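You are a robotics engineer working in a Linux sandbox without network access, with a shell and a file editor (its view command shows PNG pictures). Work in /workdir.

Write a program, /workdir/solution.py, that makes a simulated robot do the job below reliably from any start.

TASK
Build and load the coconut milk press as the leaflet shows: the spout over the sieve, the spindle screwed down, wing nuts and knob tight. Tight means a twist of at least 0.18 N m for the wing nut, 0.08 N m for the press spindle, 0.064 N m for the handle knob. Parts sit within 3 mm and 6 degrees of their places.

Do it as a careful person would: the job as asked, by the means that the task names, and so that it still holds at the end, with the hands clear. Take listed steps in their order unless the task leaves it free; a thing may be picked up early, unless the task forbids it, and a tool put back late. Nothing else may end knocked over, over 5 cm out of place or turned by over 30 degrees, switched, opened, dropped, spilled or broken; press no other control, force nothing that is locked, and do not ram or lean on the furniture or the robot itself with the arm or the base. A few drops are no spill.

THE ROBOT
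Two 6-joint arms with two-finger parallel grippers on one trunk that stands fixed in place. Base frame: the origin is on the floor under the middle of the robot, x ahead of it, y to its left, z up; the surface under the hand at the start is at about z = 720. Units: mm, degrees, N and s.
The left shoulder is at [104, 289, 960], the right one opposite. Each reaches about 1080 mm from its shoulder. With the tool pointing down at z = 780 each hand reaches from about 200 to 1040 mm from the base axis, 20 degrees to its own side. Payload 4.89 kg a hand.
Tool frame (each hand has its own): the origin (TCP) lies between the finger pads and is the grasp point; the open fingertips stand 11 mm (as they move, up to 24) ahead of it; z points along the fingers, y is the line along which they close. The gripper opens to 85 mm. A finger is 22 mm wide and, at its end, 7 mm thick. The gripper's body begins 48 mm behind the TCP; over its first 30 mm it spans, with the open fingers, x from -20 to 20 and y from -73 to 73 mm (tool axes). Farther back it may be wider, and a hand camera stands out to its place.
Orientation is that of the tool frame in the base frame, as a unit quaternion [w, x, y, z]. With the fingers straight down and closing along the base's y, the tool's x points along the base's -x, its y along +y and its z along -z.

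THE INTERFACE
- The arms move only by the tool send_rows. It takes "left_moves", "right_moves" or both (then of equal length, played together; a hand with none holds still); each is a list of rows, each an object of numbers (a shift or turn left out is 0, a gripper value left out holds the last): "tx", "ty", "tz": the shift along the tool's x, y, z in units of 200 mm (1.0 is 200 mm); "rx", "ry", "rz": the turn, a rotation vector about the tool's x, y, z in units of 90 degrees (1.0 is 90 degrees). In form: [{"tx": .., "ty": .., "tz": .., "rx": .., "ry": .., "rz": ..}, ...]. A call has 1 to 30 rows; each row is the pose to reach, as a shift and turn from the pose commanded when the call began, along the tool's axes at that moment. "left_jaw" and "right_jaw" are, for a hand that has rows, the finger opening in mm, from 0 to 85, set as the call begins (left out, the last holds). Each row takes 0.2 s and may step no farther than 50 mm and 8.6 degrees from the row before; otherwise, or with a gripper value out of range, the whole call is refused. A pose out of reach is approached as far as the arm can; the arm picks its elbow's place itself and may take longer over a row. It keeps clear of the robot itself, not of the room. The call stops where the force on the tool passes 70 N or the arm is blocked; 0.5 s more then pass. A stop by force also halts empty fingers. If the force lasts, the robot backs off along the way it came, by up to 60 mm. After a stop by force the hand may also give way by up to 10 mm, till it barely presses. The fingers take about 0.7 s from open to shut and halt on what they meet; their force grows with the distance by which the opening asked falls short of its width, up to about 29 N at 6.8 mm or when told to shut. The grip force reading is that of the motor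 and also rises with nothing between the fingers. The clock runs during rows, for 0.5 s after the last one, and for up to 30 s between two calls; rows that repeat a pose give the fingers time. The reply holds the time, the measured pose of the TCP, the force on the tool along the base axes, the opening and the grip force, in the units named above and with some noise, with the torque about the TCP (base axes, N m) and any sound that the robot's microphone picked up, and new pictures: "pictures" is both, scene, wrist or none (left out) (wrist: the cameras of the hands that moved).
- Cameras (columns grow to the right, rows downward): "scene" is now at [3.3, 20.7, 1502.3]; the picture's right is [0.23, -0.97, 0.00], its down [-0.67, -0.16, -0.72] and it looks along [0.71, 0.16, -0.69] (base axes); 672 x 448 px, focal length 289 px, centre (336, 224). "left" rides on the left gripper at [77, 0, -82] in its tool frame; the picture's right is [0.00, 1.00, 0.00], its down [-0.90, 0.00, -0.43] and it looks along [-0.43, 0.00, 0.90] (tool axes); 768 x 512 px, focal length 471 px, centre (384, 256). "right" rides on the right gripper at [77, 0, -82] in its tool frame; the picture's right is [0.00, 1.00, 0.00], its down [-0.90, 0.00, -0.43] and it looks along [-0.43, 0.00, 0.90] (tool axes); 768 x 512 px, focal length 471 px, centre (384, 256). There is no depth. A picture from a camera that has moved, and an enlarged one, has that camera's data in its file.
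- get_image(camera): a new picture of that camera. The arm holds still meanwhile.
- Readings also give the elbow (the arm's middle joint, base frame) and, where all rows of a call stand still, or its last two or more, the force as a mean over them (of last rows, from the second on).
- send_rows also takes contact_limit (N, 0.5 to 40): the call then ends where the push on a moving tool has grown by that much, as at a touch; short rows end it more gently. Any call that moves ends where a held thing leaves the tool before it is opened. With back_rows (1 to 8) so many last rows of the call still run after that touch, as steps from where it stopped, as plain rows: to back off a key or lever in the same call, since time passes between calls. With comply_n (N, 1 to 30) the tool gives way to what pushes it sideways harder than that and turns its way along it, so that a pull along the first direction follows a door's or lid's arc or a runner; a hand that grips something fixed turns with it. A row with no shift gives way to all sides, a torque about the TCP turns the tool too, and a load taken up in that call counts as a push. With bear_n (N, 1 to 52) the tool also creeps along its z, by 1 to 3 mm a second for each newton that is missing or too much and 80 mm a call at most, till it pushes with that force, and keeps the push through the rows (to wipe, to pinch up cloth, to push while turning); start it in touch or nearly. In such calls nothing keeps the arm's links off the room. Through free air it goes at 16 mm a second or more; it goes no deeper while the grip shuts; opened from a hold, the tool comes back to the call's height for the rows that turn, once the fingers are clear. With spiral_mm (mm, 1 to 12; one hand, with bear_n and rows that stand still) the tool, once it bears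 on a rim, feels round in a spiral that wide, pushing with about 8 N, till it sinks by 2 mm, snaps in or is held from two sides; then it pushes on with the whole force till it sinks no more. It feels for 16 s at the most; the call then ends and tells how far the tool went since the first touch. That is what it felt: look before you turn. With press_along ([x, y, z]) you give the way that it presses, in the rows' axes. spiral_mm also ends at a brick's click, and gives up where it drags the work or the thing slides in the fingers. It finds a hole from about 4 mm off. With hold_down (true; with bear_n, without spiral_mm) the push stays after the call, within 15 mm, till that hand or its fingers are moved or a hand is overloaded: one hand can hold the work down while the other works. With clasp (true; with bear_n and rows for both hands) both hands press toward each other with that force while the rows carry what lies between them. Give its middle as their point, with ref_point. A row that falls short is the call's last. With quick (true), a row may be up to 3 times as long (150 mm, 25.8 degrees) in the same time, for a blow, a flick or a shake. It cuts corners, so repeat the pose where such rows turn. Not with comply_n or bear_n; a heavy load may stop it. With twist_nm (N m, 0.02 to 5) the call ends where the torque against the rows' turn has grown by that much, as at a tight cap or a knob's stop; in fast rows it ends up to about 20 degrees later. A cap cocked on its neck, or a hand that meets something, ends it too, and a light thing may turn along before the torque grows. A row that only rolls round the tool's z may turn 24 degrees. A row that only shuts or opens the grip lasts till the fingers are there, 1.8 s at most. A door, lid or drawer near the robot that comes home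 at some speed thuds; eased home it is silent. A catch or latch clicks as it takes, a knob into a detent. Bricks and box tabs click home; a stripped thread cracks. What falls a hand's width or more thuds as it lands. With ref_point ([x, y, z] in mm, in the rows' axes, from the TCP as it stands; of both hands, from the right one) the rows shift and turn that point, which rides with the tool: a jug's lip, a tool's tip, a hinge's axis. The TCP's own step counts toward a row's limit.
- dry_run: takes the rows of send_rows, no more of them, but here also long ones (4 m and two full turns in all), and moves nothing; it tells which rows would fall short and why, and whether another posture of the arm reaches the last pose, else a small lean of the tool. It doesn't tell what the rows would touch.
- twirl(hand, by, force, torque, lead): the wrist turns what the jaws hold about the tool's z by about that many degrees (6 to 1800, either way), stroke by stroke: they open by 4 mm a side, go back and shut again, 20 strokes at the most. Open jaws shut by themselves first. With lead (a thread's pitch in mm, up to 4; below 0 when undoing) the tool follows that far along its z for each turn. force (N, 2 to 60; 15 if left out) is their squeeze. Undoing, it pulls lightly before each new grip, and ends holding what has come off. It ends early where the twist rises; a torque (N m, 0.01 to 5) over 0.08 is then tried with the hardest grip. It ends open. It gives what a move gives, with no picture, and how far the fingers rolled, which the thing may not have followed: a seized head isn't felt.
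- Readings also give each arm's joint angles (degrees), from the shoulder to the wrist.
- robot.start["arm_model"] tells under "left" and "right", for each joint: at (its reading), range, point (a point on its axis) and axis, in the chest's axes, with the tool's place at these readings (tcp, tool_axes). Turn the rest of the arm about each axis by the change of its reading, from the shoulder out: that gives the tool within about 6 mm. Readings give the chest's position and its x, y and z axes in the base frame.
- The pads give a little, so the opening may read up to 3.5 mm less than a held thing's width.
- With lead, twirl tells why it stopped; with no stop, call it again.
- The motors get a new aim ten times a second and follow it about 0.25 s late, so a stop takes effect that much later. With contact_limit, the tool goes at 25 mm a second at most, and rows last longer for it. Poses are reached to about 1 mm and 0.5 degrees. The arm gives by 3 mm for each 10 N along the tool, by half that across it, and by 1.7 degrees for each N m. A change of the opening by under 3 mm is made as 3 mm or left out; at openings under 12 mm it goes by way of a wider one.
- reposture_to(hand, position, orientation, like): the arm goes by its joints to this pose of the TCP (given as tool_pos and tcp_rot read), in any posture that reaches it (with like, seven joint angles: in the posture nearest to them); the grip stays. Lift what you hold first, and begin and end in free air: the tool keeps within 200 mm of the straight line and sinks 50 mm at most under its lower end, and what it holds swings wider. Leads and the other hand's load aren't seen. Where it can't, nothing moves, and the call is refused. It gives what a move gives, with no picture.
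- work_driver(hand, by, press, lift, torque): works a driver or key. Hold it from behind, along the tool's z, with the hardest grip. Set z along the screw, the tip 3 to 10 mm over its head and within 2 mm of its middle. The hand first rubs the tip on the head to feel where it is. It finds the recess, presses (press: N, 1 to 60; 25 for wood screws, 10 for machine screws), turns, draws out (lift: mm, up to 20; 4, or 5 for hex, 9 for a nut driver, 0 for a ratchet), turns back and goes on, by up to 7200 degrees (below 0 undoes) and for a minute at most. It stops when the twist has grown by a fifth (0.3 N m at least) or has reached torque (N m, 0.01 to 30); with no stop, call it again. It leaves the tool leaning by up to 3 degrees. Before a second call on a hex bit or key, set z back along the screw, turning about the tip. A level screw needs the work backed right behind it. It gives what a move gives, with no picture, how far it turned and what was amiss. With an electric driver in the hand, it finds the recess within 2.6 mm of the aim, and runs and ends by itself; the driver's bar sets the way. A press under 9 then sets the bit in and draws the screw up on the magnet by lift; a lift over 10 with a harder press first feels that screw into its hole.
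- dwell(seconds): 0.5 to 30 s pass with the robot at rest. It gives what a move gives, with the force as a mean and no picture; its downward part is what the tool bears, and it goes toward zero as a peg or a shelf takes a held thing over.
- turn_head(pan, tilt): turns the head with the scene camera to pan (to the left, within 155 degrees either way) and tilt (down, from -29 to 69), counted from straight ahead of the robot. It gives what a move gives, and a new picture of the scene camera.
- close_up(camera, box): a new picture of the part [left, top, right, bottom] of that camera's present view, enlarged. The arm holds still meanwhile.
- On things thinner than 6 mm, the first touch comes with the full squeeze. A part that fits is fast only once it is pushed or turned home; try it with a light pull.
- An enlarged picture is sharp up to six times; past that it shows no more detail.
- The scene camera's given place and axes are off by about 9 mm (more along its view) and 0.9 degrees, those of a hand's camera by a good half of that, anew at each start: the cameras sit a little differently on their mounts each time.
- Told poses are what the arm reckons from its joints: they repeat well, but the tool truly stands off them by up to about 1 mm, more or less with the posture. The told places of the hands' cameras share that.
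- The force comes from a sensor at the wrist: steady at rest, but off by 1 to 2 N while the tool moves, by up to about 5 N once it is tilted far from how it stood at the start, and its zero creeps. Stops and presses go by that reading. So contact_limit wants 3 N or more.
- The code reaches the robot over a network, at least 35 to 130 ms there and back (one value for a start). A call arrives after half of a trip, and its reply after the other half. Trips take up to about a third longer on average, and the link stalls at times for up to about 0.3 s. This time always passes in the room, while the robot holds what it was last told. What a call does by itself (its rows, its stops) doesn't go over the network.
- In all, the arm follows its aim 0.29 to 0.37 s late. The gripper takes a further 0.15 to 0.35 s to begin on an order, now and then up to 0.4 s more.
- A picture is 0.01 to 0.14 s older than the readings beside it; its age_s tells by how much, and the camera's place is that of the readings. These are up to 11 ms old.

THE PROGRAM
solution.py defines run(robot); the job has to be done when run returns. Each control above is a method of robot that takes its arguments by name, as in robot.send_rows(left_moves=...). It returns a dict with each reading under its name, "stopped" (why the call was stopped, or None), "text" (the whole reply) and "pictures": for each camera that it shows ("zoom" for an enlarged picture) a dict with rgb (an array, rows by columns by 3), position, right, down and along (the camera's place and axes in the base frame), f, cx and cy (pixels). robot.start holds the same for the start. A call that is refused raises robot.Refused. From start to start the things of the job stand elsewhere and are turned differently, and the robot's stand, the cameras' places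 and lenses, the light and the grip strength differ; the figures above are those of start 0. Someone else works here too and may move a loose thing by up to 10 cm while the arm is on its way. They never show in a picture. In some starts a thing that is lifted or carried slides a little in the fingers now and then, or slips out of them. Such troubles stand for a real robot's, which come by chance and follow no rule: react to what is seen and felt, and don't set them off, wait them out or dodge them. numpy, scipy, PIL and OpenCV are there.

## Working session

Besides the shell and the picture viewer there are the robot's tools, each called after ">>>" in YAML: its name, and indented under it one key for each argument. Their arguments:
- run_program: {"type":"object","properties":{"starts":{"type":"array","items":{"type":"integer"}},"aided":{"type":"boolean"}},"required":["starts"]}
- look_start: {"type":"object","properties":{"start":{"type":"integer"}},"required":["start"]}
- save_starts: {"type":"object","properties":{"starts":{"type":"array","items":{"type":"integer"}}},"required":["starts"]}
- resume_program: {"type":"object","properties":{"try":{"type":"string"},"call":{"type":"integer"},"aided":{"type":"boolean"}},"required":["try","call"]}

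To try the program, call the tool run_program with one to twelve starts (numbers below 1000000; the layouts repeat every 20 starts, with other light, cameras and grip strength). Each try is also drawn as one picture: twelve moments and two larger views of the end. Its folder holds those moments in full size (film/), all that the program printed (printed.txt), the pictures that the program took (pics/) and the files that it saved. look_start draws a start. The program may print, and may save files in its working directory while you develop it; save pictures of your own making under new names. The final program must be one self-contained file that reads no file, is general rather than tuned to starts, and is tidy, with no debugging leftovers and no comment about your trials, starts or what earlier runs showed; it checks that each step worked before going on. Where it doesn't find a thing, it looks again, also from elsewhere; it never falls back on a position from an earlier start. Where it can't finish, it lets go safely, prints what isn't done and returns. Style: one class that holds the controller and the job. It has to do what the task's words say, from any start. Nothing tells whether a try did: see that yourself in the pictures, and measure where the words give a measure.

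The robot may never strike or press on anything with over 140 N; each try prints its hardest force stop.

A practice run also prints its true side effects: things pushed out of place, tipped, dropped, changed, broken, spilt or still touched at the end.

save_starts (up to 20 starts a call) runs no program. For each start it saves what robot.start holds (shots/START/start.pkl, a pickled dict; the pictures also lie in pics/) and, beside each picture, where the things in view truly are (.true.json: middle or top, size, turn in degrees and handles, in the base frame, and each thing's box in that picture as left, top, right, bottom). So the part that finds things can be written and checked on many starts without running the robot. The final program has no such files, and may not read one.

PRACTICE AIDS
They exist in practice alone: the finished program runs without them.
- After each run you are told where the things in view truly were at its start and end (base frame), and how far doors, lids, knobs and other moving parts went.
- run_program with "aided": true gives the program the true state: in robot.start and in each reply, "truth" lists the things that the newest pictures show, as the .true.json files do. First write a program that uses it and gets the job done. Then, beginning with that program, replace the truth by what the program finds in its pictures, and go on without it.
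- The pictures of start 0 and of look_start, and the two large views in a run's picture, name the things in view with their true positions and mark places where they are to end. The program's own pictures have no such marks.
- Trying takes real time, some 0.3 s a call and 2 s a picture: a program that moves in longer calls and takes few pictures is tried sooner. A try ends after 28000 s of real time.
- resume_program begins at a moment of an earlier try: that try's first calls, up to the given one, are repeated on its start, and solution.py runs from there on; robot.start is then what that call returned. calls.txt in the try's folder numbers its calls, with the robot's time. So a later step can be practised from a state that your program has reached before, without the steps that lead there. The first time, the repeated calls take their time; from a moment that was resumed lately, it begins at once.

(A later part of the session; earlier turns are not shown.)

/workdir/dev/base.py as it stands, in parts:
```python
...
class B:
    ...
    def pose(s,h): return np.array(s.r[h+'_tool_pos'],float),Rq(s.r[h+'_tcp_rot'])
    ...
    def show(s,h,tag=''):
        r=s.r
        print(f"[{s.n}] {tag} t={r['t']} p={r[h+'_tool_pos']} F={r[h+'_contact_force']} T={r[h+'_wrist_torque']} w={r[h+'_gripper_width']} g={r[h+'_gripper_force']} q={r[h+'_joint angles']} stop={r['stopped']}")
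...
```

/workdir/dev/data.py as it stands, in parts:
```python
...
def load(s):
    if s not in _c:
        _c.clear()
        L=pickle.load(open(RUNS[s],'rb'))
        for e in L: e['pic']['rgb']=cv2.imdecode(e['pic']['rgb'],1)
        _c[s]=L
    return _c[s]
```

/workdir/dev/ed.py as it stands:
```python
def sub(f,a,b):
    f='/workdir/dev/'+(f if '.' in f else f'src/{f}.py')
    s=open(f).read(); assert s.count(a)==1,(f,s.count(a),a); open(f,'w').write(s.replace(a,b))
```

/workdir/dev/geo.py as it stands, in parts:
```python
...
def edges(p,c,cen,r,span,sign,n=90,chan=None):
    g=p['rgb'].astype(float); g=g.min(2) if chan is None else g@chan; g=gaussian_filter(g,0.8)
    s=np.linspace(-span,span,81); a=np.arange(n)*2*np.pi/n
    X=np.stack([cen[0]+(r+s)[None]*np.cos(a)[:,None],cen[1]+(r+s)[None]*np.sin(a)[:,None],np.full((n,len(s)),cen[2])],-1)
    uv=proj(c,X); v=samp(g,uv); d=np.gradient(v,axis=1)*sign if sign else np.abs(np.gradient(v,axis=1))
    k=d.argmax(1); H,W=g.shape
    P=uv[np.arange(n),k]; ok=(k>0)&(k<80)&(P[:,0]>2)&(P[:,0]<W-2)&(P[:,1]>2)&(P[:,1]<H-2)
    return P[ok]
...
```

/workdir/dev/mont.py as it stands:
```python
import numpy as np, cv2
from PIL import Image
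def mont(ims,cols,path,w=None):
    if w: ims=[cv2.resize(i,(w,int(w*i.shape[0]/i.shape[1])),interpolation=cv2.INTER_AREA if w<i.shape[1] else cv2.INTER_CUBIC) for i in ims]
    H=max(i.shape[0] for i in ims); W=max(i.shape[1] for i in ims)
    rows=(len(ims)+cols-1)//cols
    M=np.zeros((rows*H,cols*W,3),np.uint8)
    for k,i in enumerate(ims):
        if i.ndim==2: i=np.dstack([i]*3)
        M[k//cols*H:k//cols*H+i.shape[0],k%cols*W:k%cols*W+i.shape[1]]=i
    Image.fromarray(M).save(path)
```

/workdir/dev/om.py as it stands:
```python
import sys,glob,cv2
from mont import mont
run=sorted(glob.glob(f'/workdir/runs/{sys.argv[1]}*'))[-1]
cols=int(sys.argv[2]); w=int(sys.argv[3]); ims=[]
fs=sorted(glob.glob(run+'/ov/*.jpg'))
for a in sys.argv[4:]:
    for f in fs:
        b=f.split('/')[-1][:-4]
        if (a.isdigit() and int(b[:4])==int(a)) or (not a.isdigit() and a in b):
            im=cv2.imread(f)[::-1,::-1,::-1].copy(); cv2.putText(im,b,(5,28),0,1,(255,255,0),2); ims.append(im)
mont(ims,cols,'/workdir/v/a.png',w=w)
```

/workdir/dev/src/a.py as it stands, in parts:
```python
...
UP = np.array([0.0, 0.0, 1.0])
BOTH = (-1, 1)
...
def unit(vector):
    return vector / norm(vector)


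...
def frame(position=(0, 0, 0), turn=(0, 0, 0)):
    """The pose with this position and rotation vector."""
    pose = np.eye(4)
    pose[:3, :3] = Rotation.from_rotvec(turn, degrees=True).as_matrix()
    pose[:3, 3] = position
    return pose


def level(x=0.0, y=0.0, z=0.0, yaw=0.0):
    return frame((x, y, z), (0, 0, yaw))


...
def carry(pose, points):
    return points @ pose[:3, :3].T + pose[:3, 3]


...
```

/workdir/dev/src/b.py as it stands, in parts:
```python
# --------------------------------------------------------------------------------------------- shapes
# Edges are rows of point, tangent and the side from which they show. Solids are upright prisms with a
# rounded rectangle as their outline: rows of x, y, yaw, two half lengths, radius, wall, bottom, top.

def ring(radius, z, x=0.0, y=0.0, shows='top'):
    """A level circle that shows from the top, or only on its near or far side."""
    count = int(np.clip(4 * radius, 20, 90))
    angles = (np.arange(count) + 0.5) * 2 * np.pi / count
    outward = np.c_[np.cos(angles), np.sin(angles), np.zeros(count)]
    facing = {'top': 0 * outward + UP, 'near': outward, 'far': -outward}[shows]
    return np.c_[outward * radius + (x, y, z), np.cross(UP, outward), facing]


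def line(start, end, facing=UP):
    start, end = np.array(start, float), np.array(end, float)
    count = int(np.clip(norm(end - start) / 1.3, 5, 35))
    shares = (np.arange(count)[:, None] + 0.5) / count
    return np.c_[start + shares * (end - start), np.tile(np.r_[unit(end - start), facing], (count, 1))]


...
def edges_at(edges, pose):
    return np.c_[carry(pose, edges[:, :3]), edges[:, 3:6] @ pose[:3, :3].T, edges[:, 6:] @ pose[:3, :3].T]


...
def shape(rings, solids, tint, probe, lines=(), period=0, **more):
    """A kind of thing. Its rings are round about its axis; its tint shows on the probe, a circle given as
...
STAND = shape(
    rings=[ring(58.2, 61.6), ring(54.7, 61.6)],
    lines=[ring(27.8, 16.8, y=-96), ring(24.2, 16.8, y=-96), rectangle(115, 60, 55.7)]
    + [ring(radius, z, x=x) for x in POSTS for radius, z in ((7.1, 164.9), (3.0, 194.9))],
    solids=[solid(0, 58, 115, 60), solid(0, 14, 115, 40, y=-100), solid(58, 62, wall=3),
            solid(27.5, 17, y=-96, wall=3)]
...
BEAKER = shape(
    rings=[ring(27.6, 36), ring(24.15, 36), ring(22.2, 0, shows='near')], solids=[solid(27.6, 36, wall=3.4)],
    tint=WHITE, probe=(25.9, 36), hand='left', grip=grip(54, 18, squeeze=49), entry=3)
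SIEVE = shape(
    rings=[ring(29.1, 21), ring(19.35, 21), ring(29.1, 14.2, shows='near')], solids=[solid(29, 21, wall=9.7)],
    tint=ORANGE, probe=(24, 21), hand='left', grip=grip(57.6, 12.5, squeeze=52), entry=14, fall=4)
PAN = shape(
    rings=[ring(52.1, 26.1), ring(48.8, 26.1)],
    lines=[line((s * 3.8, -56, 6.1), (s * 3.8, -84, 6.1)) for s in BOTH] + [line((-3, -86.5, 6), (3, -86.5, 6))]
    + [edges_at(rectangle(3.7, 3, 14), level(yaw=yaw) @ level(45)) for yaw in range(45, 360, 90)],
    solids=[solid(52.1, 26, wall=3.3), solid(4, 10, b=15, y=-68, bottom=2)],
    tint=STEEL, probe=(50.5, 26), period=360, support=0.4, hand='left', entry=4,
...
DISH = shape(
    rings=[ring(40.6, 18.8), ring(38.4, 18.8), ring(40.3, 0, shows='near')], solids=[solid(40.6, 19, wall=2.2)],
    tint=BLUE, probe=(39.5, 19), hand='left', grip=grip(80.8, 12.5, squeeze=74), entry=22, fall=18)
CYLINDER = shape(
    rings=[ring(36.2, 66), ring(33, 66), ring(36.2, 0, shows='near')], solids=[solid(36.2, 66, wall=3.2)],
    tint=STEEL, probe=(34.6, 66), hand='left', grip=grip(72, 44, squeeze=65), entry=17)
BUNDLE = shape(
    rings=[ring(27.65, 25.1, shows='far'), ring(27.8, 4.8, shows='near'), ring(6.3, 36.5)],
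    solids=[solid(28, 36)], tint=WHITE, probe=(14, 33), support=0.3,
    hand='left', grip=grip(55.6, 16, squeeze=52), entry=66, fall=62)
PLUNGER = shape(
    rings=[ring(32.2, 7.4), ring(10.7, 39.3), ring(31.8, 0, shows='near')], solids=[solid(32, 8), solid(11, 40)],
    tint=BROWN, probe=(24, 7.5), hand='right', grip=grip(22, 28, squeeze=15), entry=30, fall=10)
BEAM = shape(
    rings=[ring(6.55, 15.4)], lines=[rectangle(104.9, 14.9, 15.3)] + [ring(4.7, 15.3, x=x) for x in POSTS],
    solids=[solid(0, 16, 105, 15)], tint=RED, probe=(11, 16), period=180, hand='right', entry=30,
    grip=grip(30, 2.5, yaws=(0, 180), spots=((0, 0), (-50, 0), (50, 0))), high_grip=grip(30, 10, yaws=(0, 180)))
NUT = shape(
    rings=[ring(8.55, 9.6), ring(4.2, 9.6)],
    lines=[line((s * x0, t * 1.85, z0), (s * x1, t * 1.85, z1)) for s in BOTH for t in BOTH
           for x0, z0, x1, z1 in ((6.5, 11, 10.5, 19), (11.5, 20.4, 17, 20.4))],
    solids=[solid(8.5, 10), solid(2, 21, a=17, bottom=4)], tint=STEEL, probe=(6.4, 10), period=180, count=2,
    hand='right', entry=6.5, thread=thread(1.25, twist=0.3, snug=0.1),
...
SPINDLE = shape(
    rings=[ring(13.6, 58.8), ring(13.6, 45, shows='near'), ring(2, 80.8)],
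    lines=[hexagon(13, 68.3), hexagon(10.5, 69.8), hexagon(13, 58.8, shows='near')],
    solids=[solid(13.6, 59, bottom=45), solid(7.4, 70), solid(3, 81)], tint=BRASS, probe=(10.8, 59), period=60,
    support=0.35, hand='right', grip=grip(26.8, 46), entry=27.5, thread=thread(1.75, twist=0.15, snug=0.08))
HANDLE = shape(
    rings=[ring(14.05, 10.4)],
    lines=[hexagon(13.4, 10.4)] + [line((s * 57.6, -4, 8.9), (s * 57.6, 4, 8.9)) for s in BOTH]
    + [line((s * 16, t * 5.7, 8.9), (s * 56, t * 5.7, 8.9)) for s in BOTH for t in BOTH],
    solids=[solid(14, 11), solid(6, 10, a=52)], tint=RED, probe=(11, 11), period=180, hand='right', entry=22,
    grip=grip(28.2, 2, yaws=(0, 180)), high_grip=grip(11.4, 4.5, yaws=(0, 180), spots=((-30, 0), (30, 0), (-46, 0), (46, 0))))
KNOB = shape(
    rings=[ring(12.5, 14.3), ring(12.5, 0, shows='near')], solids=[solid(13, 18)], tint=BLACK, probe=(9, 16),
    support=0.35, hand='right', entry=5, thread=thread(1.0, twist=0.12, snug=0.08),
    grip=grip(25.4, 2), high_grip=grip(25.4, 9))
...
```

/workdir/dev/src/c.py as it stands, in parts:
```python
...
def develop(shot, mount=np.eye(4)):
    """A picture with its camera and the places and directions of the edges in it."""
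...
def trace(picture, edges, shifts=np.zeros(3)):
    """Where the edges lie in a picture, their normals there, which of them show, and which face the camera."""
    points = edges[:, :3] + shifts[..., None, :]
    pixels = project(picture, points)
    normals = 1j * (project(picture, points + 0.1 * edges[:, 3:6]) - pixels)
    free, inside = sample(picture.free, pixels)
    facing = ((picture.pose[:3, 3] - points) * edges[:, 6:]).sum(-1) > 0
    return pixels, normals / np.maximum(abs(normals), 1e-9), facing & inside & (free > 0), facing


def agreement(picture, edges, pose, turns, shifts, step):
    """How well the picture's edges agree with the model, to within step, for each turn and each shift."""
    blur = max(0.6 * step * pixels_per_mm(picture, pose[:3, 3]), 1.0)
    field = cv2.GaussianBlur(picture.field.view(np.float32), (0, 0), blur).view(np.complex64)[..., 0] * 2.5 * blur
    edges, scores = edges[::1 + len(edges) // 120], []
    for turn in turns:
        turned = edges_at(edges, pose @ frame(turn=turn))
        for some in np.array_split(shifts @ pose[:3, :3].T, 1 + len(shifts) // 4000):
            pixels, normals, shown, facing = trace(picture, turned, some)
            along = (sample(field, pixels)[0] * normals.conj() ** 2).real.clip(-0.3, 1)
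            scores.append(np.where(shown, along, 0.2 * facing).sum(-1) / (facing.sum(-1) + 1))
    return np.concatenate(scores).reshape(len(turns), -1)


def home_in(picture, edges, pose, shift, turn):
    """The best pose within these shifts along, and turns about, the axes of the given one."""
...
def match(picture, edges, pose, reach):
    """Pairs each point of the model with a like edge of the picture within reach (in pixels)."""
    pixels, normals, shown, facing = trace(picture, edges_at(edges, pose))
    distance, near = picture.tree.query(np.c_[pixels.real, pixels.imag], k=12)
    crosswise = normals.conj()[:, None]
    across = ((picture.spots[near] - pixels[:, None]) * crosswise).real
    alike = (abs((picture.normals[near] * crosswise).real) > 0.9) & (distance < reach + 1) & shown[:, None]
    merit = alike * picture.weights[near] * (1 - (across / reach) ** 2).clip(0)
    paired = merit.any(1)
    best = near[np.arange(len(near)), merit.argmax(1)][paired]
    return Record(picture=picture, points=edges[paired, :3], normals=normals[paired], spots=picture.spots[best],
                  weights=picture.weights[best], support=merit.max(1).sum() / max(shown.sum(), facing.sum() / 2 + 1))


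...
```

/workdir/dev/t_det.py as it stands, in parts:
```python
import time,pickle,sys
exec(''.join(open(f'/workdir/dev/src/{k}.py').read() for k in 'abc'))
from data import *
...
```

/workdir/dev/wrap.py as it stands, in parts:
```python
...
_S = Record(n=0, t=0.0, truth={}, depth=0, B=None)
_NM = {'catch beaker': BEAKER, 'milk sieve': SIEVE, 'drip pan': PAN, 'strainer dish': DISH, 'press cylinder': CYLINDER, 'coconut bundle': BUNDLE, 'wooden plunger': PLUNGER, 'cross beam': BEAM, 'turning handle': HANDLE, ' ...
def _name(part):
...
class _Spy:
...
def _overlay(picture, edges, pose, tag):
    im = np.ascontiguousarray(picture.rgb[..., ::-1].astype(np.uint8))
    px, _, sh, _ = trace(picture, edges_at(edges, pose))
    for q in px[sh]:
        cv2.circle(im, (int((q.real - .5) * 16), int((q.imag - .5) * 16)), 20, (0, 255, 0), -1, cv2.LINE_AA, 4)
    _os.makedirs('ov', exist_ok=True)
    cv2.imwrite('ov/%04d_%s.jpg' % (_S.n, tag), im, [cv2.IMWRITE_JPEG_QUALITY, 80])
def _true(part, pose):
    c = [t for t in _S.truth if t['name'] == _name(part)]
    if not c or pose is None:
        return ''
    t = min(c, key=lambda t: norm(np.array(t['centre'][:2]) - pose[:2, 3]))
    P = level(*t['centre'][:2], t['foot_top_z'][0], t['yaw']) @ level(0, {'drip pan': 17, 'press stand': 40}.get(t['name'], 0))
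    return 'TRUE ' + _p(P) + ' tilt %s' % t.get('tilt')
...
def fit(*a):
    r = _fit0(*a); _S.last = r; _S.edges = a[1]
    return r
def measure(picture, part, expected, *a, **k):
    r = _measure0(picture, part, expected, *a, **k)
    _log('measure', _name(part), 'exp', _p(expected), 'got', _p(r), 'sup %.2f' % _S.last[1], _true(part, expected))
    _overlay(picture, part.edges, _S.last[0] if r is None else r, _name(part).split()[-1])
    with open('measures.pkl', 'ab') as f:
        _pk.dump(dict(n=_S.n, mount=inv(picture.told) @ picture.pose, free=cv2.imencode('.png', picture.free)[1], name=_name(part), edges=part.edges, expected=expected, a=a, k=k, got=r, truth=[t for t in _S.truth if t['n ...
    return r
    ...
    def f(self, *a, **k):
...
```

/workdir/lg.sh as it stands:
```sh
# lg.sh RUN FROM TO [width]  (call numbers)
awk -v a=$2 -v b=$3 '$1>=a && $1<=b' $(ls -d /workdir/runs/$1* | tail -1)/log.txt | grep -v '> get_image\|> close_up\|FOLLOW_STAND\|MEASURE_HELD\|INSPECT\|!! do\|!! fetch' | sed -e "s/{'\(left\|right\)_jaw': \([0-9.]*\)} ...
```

```bash
cd /workdir; bash lg.sh 027_start21 62 135 | grep -v 'jaw\|stand True'; cd dev; python3 om.py 027_start21 3 640 pan
```

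```text
 62 99.5 > l 10 cl9 [774.0 95.5 836.4] j7=74 w=67.7 F[0.2 -0.7 -0.6] T[0.10 0.04 0.00] 
 62 99.5 CHECK left milk sieve
 64 99.5 measure milk sieve exp (774.2 95.9 755.9 y59.3) got (774.8 95.8 755.9 y59.3) sup 0.75 TRUE (774.0 95.0 756.0 y-41.0)
 64 99.5 DO drip pan
 64 99.5 FETCH drip pan
 64 99.5 SURVEY left
 66 102.3 loose pan (901.1 383.8 724.0 y85.9) dish (876.1 269.4 724.0 y-0.0) cylinder (727.2 443.0 724.0 y-0.0) bundle (752.4 353.8 724.0 y-0.0) tray (802.1 350.7 720.0 y
 66 102.3 PICK_UP drip pan
 68 106.4 measure drip pan exp (901.1 383.8 724.0 y85.9) got (900.4 383.7 724.0 y-4.4) sup 0.47 TRUE (900.1 382.5 724.0 y85.0) tilt 1
 70 111.3 measure drip pan exp (900.4 383.7 724.0 y-4.4) got (901.0 383.8 724.0 y-94.4) sup 0.40 TRUE (900.1 382.5 724.0 y85.0) tilt 1
 72 115.0 measure drip pan exp (901.0 383.8 724.0 y-94.4) got (901.9 383.7 724.0 y175.9) sup 0.35 TRUE (900.1 382.5 724.0 y85.0) tilt 1
 73 119.5 > l 12 [924.3 429.1 779.8] j7=-36 w=14.4 F[-0.7 -0.8 -0.7] T[0.10 -0.07 0.00] 
 74 121.8 > l 8 cl4 [924.0 428.9 757.8] j7=-36 w=14.4 F[0.0 -0.5 0.3] T[0.07 0.01 0.03] 
 76 124.9 > l 6 cl9 [923.8 429.2 785.2] j7=-36 w=3.6 F[-0.1 -0.5 -1.7] T[0.14 -0.02 -0.01] 
 76 124.9 PUT_IN left drip pan
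 77 128.2 > l 13 [778.1 44.5 843.3] j7=-19 w=4.0 F[1.3 6.3 -1.0] T[0.12 -0.01 0.39] 
 78 128.2 measure drip pan exp (747.4 4.6 809.9 y165.0 t0.3) got (747.1 6.1 801.0 y165.6 t6.8) sup 0.29 TRUE (748.4 3.8 809.0 y77.0) tilt 1
 78 128.2 held [1.2 -49.2 42.7] [172.4 -34.6 -8.7]
 80 129.7 > l 2 [778.7 41.4 825.7] j7=-21 w=4.3 F[0.3 6.0 -0.9] T[0.11 0.00 0.34] 
 81 131.9 > l 9 cl4 [779.4 40.1 821.2] j7=-21 w=4.0 F[1.8 2.7 -1.8] T[0.10 0.01 0.27] STOP row 8 touch
 82 133.1 > l 6 cl4 [779.1 40.2 821.0] j7=-21 w=4.0 F[1.1 2.4 0.0] T[0.11 0.04 0.27] STOP row 3 touch
 83 134.2 > l 2 cl9 [778.8 40.1 829.4] j7=-21 w=4.0 F[1.3 3.1 -3.1] T[0.29 0.13 0.25] 
 84 135.6 > l 4 [778.6 40.5 846.2] j7=-22 w=4.0 F[-0.4 2.8 -2.2] T[0.14 -0.06 0.16] 
 85 135.6 measure drip pan exp (748.8 -1.1 806.3 y164.0 t0.2) got None sup 0.20 TRUE (748.6 -0.6 797.0 y75.0) tilt 16
 85 135.6 held [1.2 -49.2 42.7] [172.4 -34.6 -8.7]
 87 137.1 > l 2 [778.7 39.6 828.8] j7=-23 w=4.3 F[-0.3 5.4 -0.4] T[0.04 -0.07 0.29] 
 88 138.3 > l 9 cl4 [778.3 38.7 824.3] j7=-23 w=4.3 F[-1.0 2.1 0.1] T[0.09 -0.06 0.16] STOP row 3 touch
 89 139.4 > l 8 cl4 [778.3 38.7 824.4] j7=-23 w=4.3 F[-0.7 1.4 0.2] T[0.13 0.03 0.08] STOP row 3 touch
 90 140.4 > l 2 cl9 [778.4 38.7 832.7] j7=-23 w=4.3 F[-0.7 2.6 -3.1] T[0.16 0.12 0.04] 
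 91 141.9 > l 4 [778.9 38.9 846.4] j7=-23 w=4.3 F[-2.3 3.6 -3.3] T[0.17 -0.01 0.07] 
 92 141.9 measure drip pan exp (747.7 -1.6 806.5 y162.1 t0.4) got (748.1 -2.5 799.9 y161.9 t4.2) sup 0.22 TRUE (746.7 -0.0 792.0 y73.0) tilt 22
 92 141.9 held [1.0 -49.3 49.5] [173.7 -34.5 -1.8]
 94 143.3 > l 2 [781.6 37.8 836.0] j7=-22 w=4.3 F[-3.5 5.7 0.2] T[-0.01 -0.25 0.15] 
 95 144.6 > l 9 cl4 [782.0 37.6 830.6] j7=-22 w=4.3 F[0.7 1.6 -1.4] T[0.14 -0.02 0.18] STOP row 4 touch
 96 145.5 > l 8 cl4 [782.2 37.8 830.6] j7=-22 w=4.3 F[-0.9 3.3 -1.0] T[0.03 -0.07 0.12] STOP row 2 touch
 97 146.6 > l 2 cl9 [781.0 37.4 838.5] j7=-22 w=4.3 F[-0.5 3.8 -3.4] T[0.20 0.03 0.19] 
 97 146.6 !! put_in it does not go into its place
 97 146.6 CLEAR_HANDS
 97 146.6 SET_DOWN left
 98 150.3 > l 15 [930.3 425.6 800.3] j7=-38 w=4.3 F[-0.5 0.1 -0.9] T[0.04 -0.06 -0.02] 
 99 150.3 measure drip pan exp (906.5 380.0 753.8 y174.8 t0.1) got (909.5 378.8 755.3 y174.1 t6.1) sup 0.31 TRUE (907.0 381.2 745.0 y86.0) tilt 23
 99 150.3 held [-2.4 -49.1 48.0] [175.5 -33.8 7.3]
 100 151.6 > l 2 [924.7 429.4 798.9] j7=-35 w=4.3 F[-0.2 -0.4 -1.4] T[0.14 -0.03 -0.02] 
 101 154.6 > l 12 cl4 [925.7 428.9 768.5] j7=-35 w=4.3 F[-0.2 -0.3 -0.7] T[0.08 -0.03 -0.01] 
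 103 158.0 > l 7 cl9 [925.7 428.8 800.9] j7=-35 w=14.0 F[-0.1 -0.9 -1.0] T[0.14 0.01 -0.03] 
 104 160.4 > l 9 cl9 [925.3 429.4 840.1] j7=-35 w=14.0 F[0.2 -0.5 -0.6] T[0.08 0.06 -0.02] 
 104 160.4 DO drip pan
 104 160.4 FETCH drip pan
 104 160.4 SURVEY left
 106 162.5 loose pan (901.9 383.7 724.0 y175.9) dish (875.8 269.6 724.0 y-0.0) cylinder (727.1 442.9 724.0 y-0.0) bundle (752.3 353.7 724.0 y-0.0) tray (801.9 351.0 720.0
 106 162.5 PICK_UP drip pan
 108 166.1 measure drip pan exp (901.9 383.7 724.0 y175.9) got None sup 0.37 TRUE (906.0 381.7 723.0 y91.0) tilt 5
 108 166.1 !! pick_up it is no longer where it was seen
 108 166.1 CLEAR_HANDS
 109 170.1 > l 9 cl9 [916.8 335.7 848.6] j7=14 w=14.0 F[-0.4 -0.5 -0.8] T[0.08 -0.05 0.00] 
 109 170.1 DO drip pan
 109 170.1 FETCH drip pan
 109 170.1 SURVEY left
 111 172.1 loose dish (875.7 269.6 724.0 y-0.0) cylinder (727.0 443.0 724.0 y-0.0) bundle (752.1 353.8 724.0 y-0.0) tray (801.8 350.9 720.0 y81.3)
 111 172.1 SURVEY left
 113 177.5 loose pan (907.4 382.4 724.0 y90.2) dish (876.3 269.8 724.0 y-0.0) cylinder (727.4 443.1 724.0 y-0.0) bundle (752.5 353.8 724.0 y-0.0) tray (801.8 350.9 720.0 
 113 177.5 PICK_UP drip pan
 115 181.4 measure drip pan exp (907.4 382.4 724.0 y90.2) got (906.6 383.4 726.4 y1.5 t2.2) sup 0.45 TRUE (906.0 381.7 723.0 y91.0) tilt 5
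 117 186.4 measure drip pan exp (906.6 383.4 726.4 y1.5 t2.2) got (908.8 384.1 726.5 y-88.7 t2.2) sup 0.28 TRUE (906.0 381.7 723.0 y91.0) tilt 5
 119 190.1 measure drip pan exp (908.8 384.1 726.5 y-88.7 t2.2) got (909.8 383.7 726.6 y-177.9 t2.2) sup 0.26 TRUE (906.0 381.7 723.0 y91.0) tilt 5
 120 194.6 > l 12 [926.0 431.1 783.0] j7=-30 w=14.0 F[-0.1 -0.5 0.2] T[0.08 -0.01 -0.01] 
 121 196.8 > l 8 cl4 [926.1 431.1 761.6] j7=-30 w=14.0 F[-0.5 0.3 -0.2] T[-0.04 -0.07 0.00] 
 123 199.9 > l 6 cl9 [926.0 431.3 788.8] j7=-30 w=4.0 F[0.4 -0.7 -2.0] T[0.16 0.05 -0.02] 
 123 199.9 PUT_IN left drip pan
 124 203.3 > l 13 [779.5 37.3 840.6] j7=-21 w=4.0 F[0.1 5.3 -1.0] T[0.22 -0.10 0.33] 
 125 203.3 measure drip pan exp (746.7 -0.8 806.4 y162.5 t0.3) got (747.4 -1.1 799.7 y163.3 t3.2) sup 0.30 TRUE (748.6 -1.6 804.0 y75.0) tilt 3
 125 203.3 held [-0.4 -50.5 41.1] [174.9 -35.4 -3.9]
 127 204.7 > l 2 [781.3 35.5 826.3] j7=-23 w=4.3 F[0.9 5.8 -0.8] T[0.13 -0.03 0.35] 
 128 206.6 > l 9 cl4 [780.6 34.8 821.4] j7=-23 w=4.3 F[0.4 3.7 -1.4] T[0.08 -0.08 0.24] STOP row 7 touch
 129 207.9 > l 6 cl4 [780.5 34.9 821.2] j7=-23 w=4.3 F[-0.2 3.2 0.9] T[0.10 -0.07 0.21] STOP row 4 touch
 130 208.9 > l 2 cl9 [780.0 35.0 828.6] j7=-24 w=4.3 F[-1.5 4.6 -3.2] T[0.34 0.03 0.18] 
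 131 210.4 > l 4 [780.2 35.1 847.0] j7=-24 w=4.3 F[-0.6 4.3 -3.6] T[0.30 0.05 0.18] 
 132 210.4 measure drip pan exp (747.1 -4.4 806.9 y161.1 t0.2) got (746.7 -3.9 798.7 y162.1 t1.2) sup 0.24 TRUE (747.7 -3.3 798.0 y74.0) tilt 15
 132 210.4 held [0.6 -50.2 49.2] [173.4 -36.6 -3.9]
 134 211.8 > l 2 [783.7 34.2 835.4] j7=-25 w=4.3 F[-0.4 6.4 -0.5] T[0.01 -0.11 0.28] 
 135 214.3 > l 9 cl4 [782.4 32.7 824.8] j7=-25 w=4.3 F[-0.7 3.3 2.2] T[-0.06 -0.03 0.18] 
```

View /workdir/v/a.png

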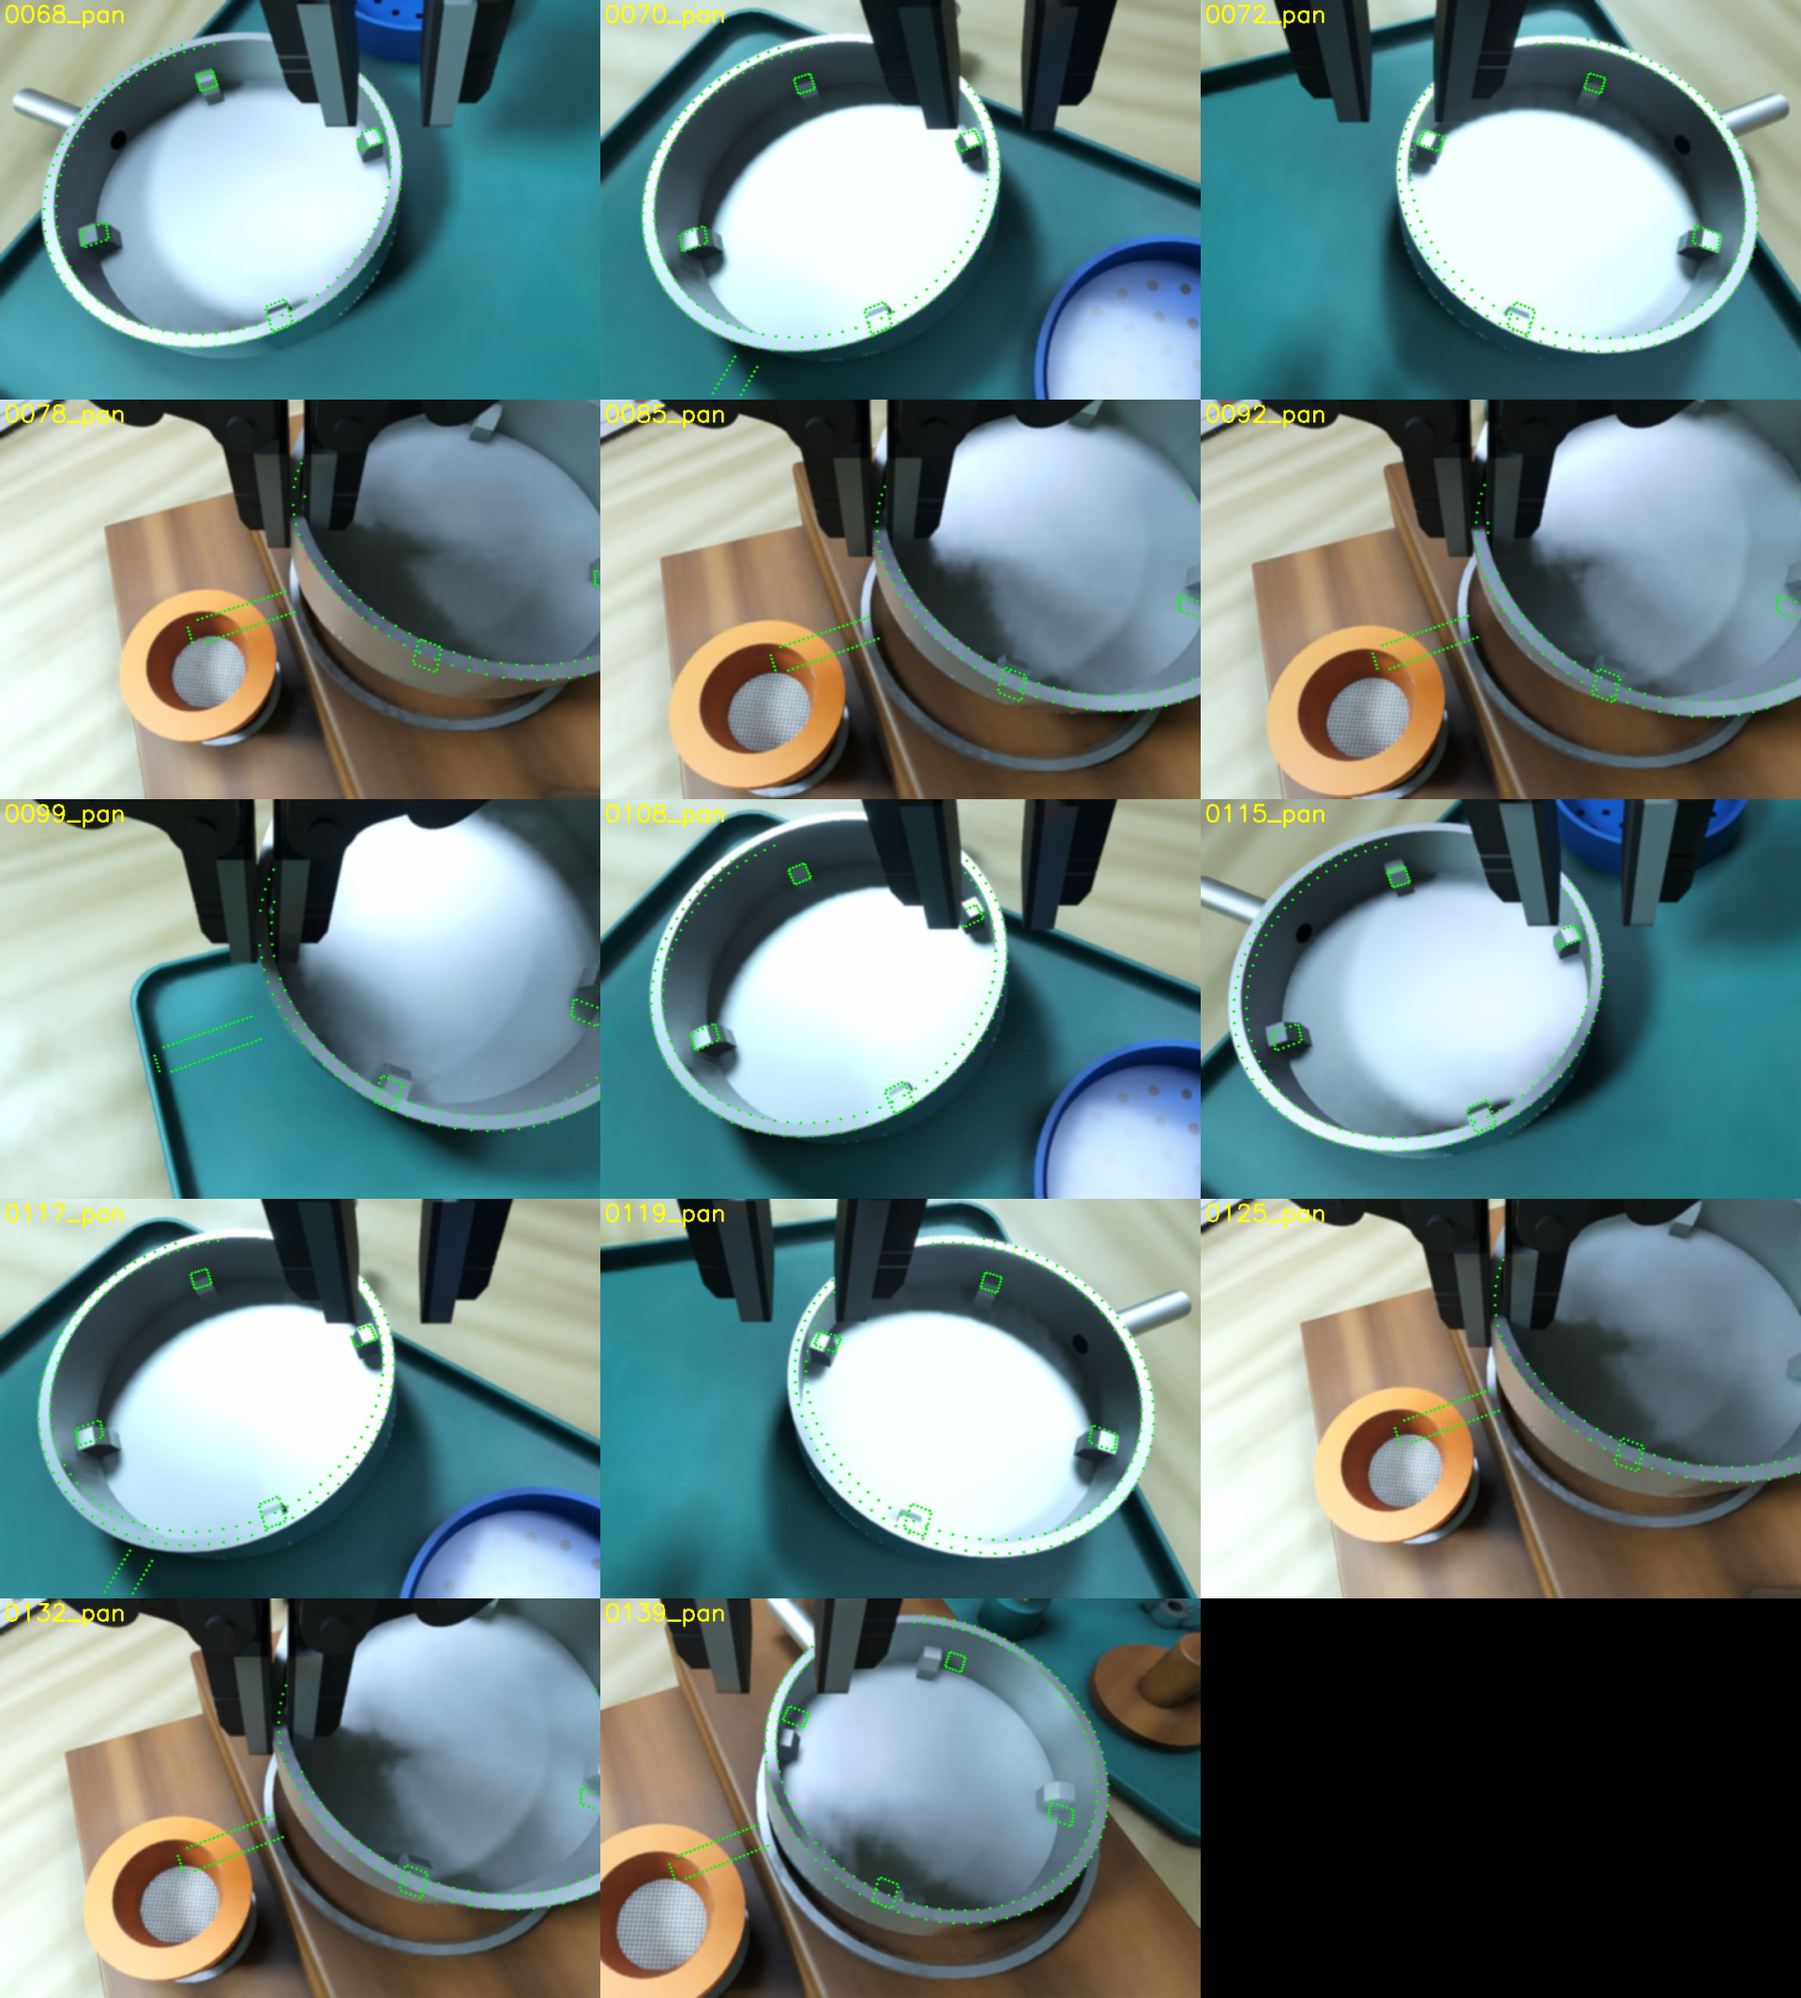

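```bash
cd /workdir/dev; python3 - <<'EOF'
from ed import sub
sub('b','''# Edges are rows of point, tangent and the side from which they show. Solids are upright prisms with a
# rounded rectangle as their outline: rows of x, y, yaw, two half lengths, radius, wall, bottom, top.
''','''# Edges are rows of point, tangent, the side from which they show, and how far beside the point they
# show on a round rod. Solids are upright prisms with a rounded rectangle as their outline: rows of x, y,
# yaw, two half lengths, radius, wall, bottom and top.
''')
sub('b','np.cross(UP, outward), facing]','np.cross(UP, outward), facing, np.zeros(count)]')
sub('b','def line(start, end, facing=UP):','def line(start, end, facing=UP, beside=0.0):')
sub('b','''np.r_[unit(end - start), facing], (count, 1))]
''','''np.r_[unit(end - start), facing, beside], (count, 1))]


def rod(start, end, radius):
    return np.vstack([line(start, end, beside=side * radius) for side in BOTH])
''')
sub('b','''    return np.c_[carry(pose, edges[:, :3]), edges[:, 3:6] @ pose[:3, :3].T, edges[:, 6:] @ pose[:3, :3].T]
''','''    turn = pose[:3, :3].T
    return np.c_[carry(pose, edges[:, :3]), edges[:, 3:6] @ turn, edges[:, 6:9] @ turn, edges[:, 9]]


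def outline(edges, eye):
    """The edges with those of rods set where the eye sees them."""
    side, radius = np.cross(edges[:, 3:6], eye - edges[:, :3]), edges[:, 9:]
    points = edges[:, :3] + radius * side / np.sqrt(((side ** 2).sum(1, keepdims=True) - radius ** 2).clip(1))
    return np.c_[points, edges[:, 3:9], 0 * radius]
''')
sub('c','* edges[:, 6:]).sum(-1) > 0','* edges[:, 6:9]).sum(-1) > 0')
sub('c','turned = edges_at(edges, pose @ frame(turn=turn))','turned = outline(edges_at(edges, pose @ frame(turn=turn)), picture.pose[:3, 3])')
sub('c','''    pixels, normals, shown, facing = trace(picture, edges_at(edges, pose))
    distance''','''    edges = outline(edges, (inv(pose) @ picture.pose)[:3, 3])
    pixels, normals, shown, facing = trace(picture, edges_at(edges, pose))
    distance''')
sub('wrap.py','trace(picture, edges_at(edges, pose))','trace(picture, outline(edges_at(edges, pose), picture.pose[:3, 3]))')
EOF
cat > off.py <<'EOF'
import time,pickle,sys,glob,json
exec(''.join(open(f'/workdir/dev/src/{k}.py').read() for k in 'abcde'))
from mont import mont
NM={'catch beaker':BEAKER,'milk sieve':SIEVE,'drip pan':PAN,'strainer dish':DISH,'press cylinder':CYLINDER,'coconut bundle':BUNDLE,'wooden plunger':PLUNGER,'cross beam':BEAM,'turning handle':HANDLE,'wing nut':NUT,'press spindle':SPINDLE,'handle knob':KNOB,'press stand':STAND}
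def loadpic(f):
    j=dict(json.load(open(f[:-4]+'.json'))); j['rgb']=cv2.imread(f)[...,::-1].copy(); return j
def records(pat):
    for run in sorted(glob.glob(f'/workdir/runs/{pat}*')):
        try: f=open(run+'/measures.pkl','rb')
        except OSError: continue
        while True:
            try: m=pickle.load(f)
            except EOFError: break
            m['run']=run; m['id']=run.split('/')[-1].replace('_start','/')+':%d'%m['n']
            if m['edges'].shape[1]==9: m['edges']=np.c_[m['edges'],np.zeros(len(m['edges']))]
            m['true']=None
            if m['truth']:
                t=min(m['truth'],key=lambda t:norm(np.array(t['centre'][:2])-m['expected'][:2,3]))
                m['true']=level(*t['centre'][:2],t['foot_top_z'][0],t['yaw'])@level(0,17 if t['name']=='drip pan' else 0); m['tilt']=t.get('tilt',0)
            m.setdefault('kind','held' if len(m['a'])>2 else 'stand' if m['a'][0][2]==8 else 'hover')
            yield m
def shot_of(m): return loadpic(glob.glob(m['run']+'/pics/%03d_*.png'%m['n'])[0])
def picture_of(m):
    p=develop(shot_of(m),m['mount']); p.free=cv2.imdecode(m['free'],0); p.tool=m['tool']; return p
def over(m,p,edges,pose,txt='',gamma=1):
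    im=(255*(shot_of(m)['rgb']/255.)**gamma).astype(np.uint8)
    px,_,sh,_=trace(p,outline(edges_at(edges,pose),p.pose[:3,3]))
    for q in px[sh]: cv2.circle(im,(int((q.real-.5)*16),int((q.imag-.5)*16)),20,(0,255,0),-1,cv2.LINE_AA,4)
    im=im[::-1,::-1].copy(); cv2.putText(im,m['id']+' '+txt,(5,28),0,1,(255,255,0),2); return im
EOF
cat > t_spout.py <<'EOF'
from off import *
R=[]
for m in records('02[67]'):
    if m['name']=='drip pan' and m['true'] is not None and m['tilt']==0:
        p=picture_of(m); base=np.vstack([PAN.rings,PAN.edges[-100:]])
        g=home_in(p,base,m['true'],(3,3,0),(0,0,2)); P,s=fit(p,base,g,(2,2,1,0,0,1)); R.append((m,p,P)); print(m['id'],m['kind'],round(s,2))
best=[]
for r in (3.5,4,4.5):
  for z0 in (5,6,7,8,9):
    for z1 in (3,4,5,6,7,8):
        E=rod((0,-58,z0),(0,-84,z1),r); best.append((np.mean([match(p,E,P,2).support for m,p,P in R]),r,z0,z1))
best.sort(reverse=True); print(np.round(best[:6],2))
_,r,z0,z1=best[0]
mont([over(m,p,np.vstack([PAN.rings,rod((0,-58,z0),(0,-84,z1),r),PAN.edges[-100:]]),P) for m,p,P in R[:6]],3,'/workdir/v/a.png',640)
EOF
python3 t_spout.py
```

```text
Traceback (most recent call last):
  File "/workdir/dev/t_spout.py", line 5, in <module>
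    p=picture_of(m); base=np.vstack([PAN.rings,PAN.edges[-100:]])
  File "/workdir/dev/off.py", line 24, in picture_of
    p=develop(shot_of(m),m['mount']); p.free=cv2.imdecode(m['free'],0); p.tool=m['tool']; return p
              ~~~~~~~^^^
  File "/workdir/dev/off.py", line 22, in shot_of
    def shot_of(m): return loadpic(glob.glob(m['run']+'/pics/%03d_*.png'%m['n'])[0])
                                   ~~~~~~~~~~~~~~~~~~~~~~~~~~~~~~~~~~~~~~~~~~~~~^^^
IndexError: list index out of range
```

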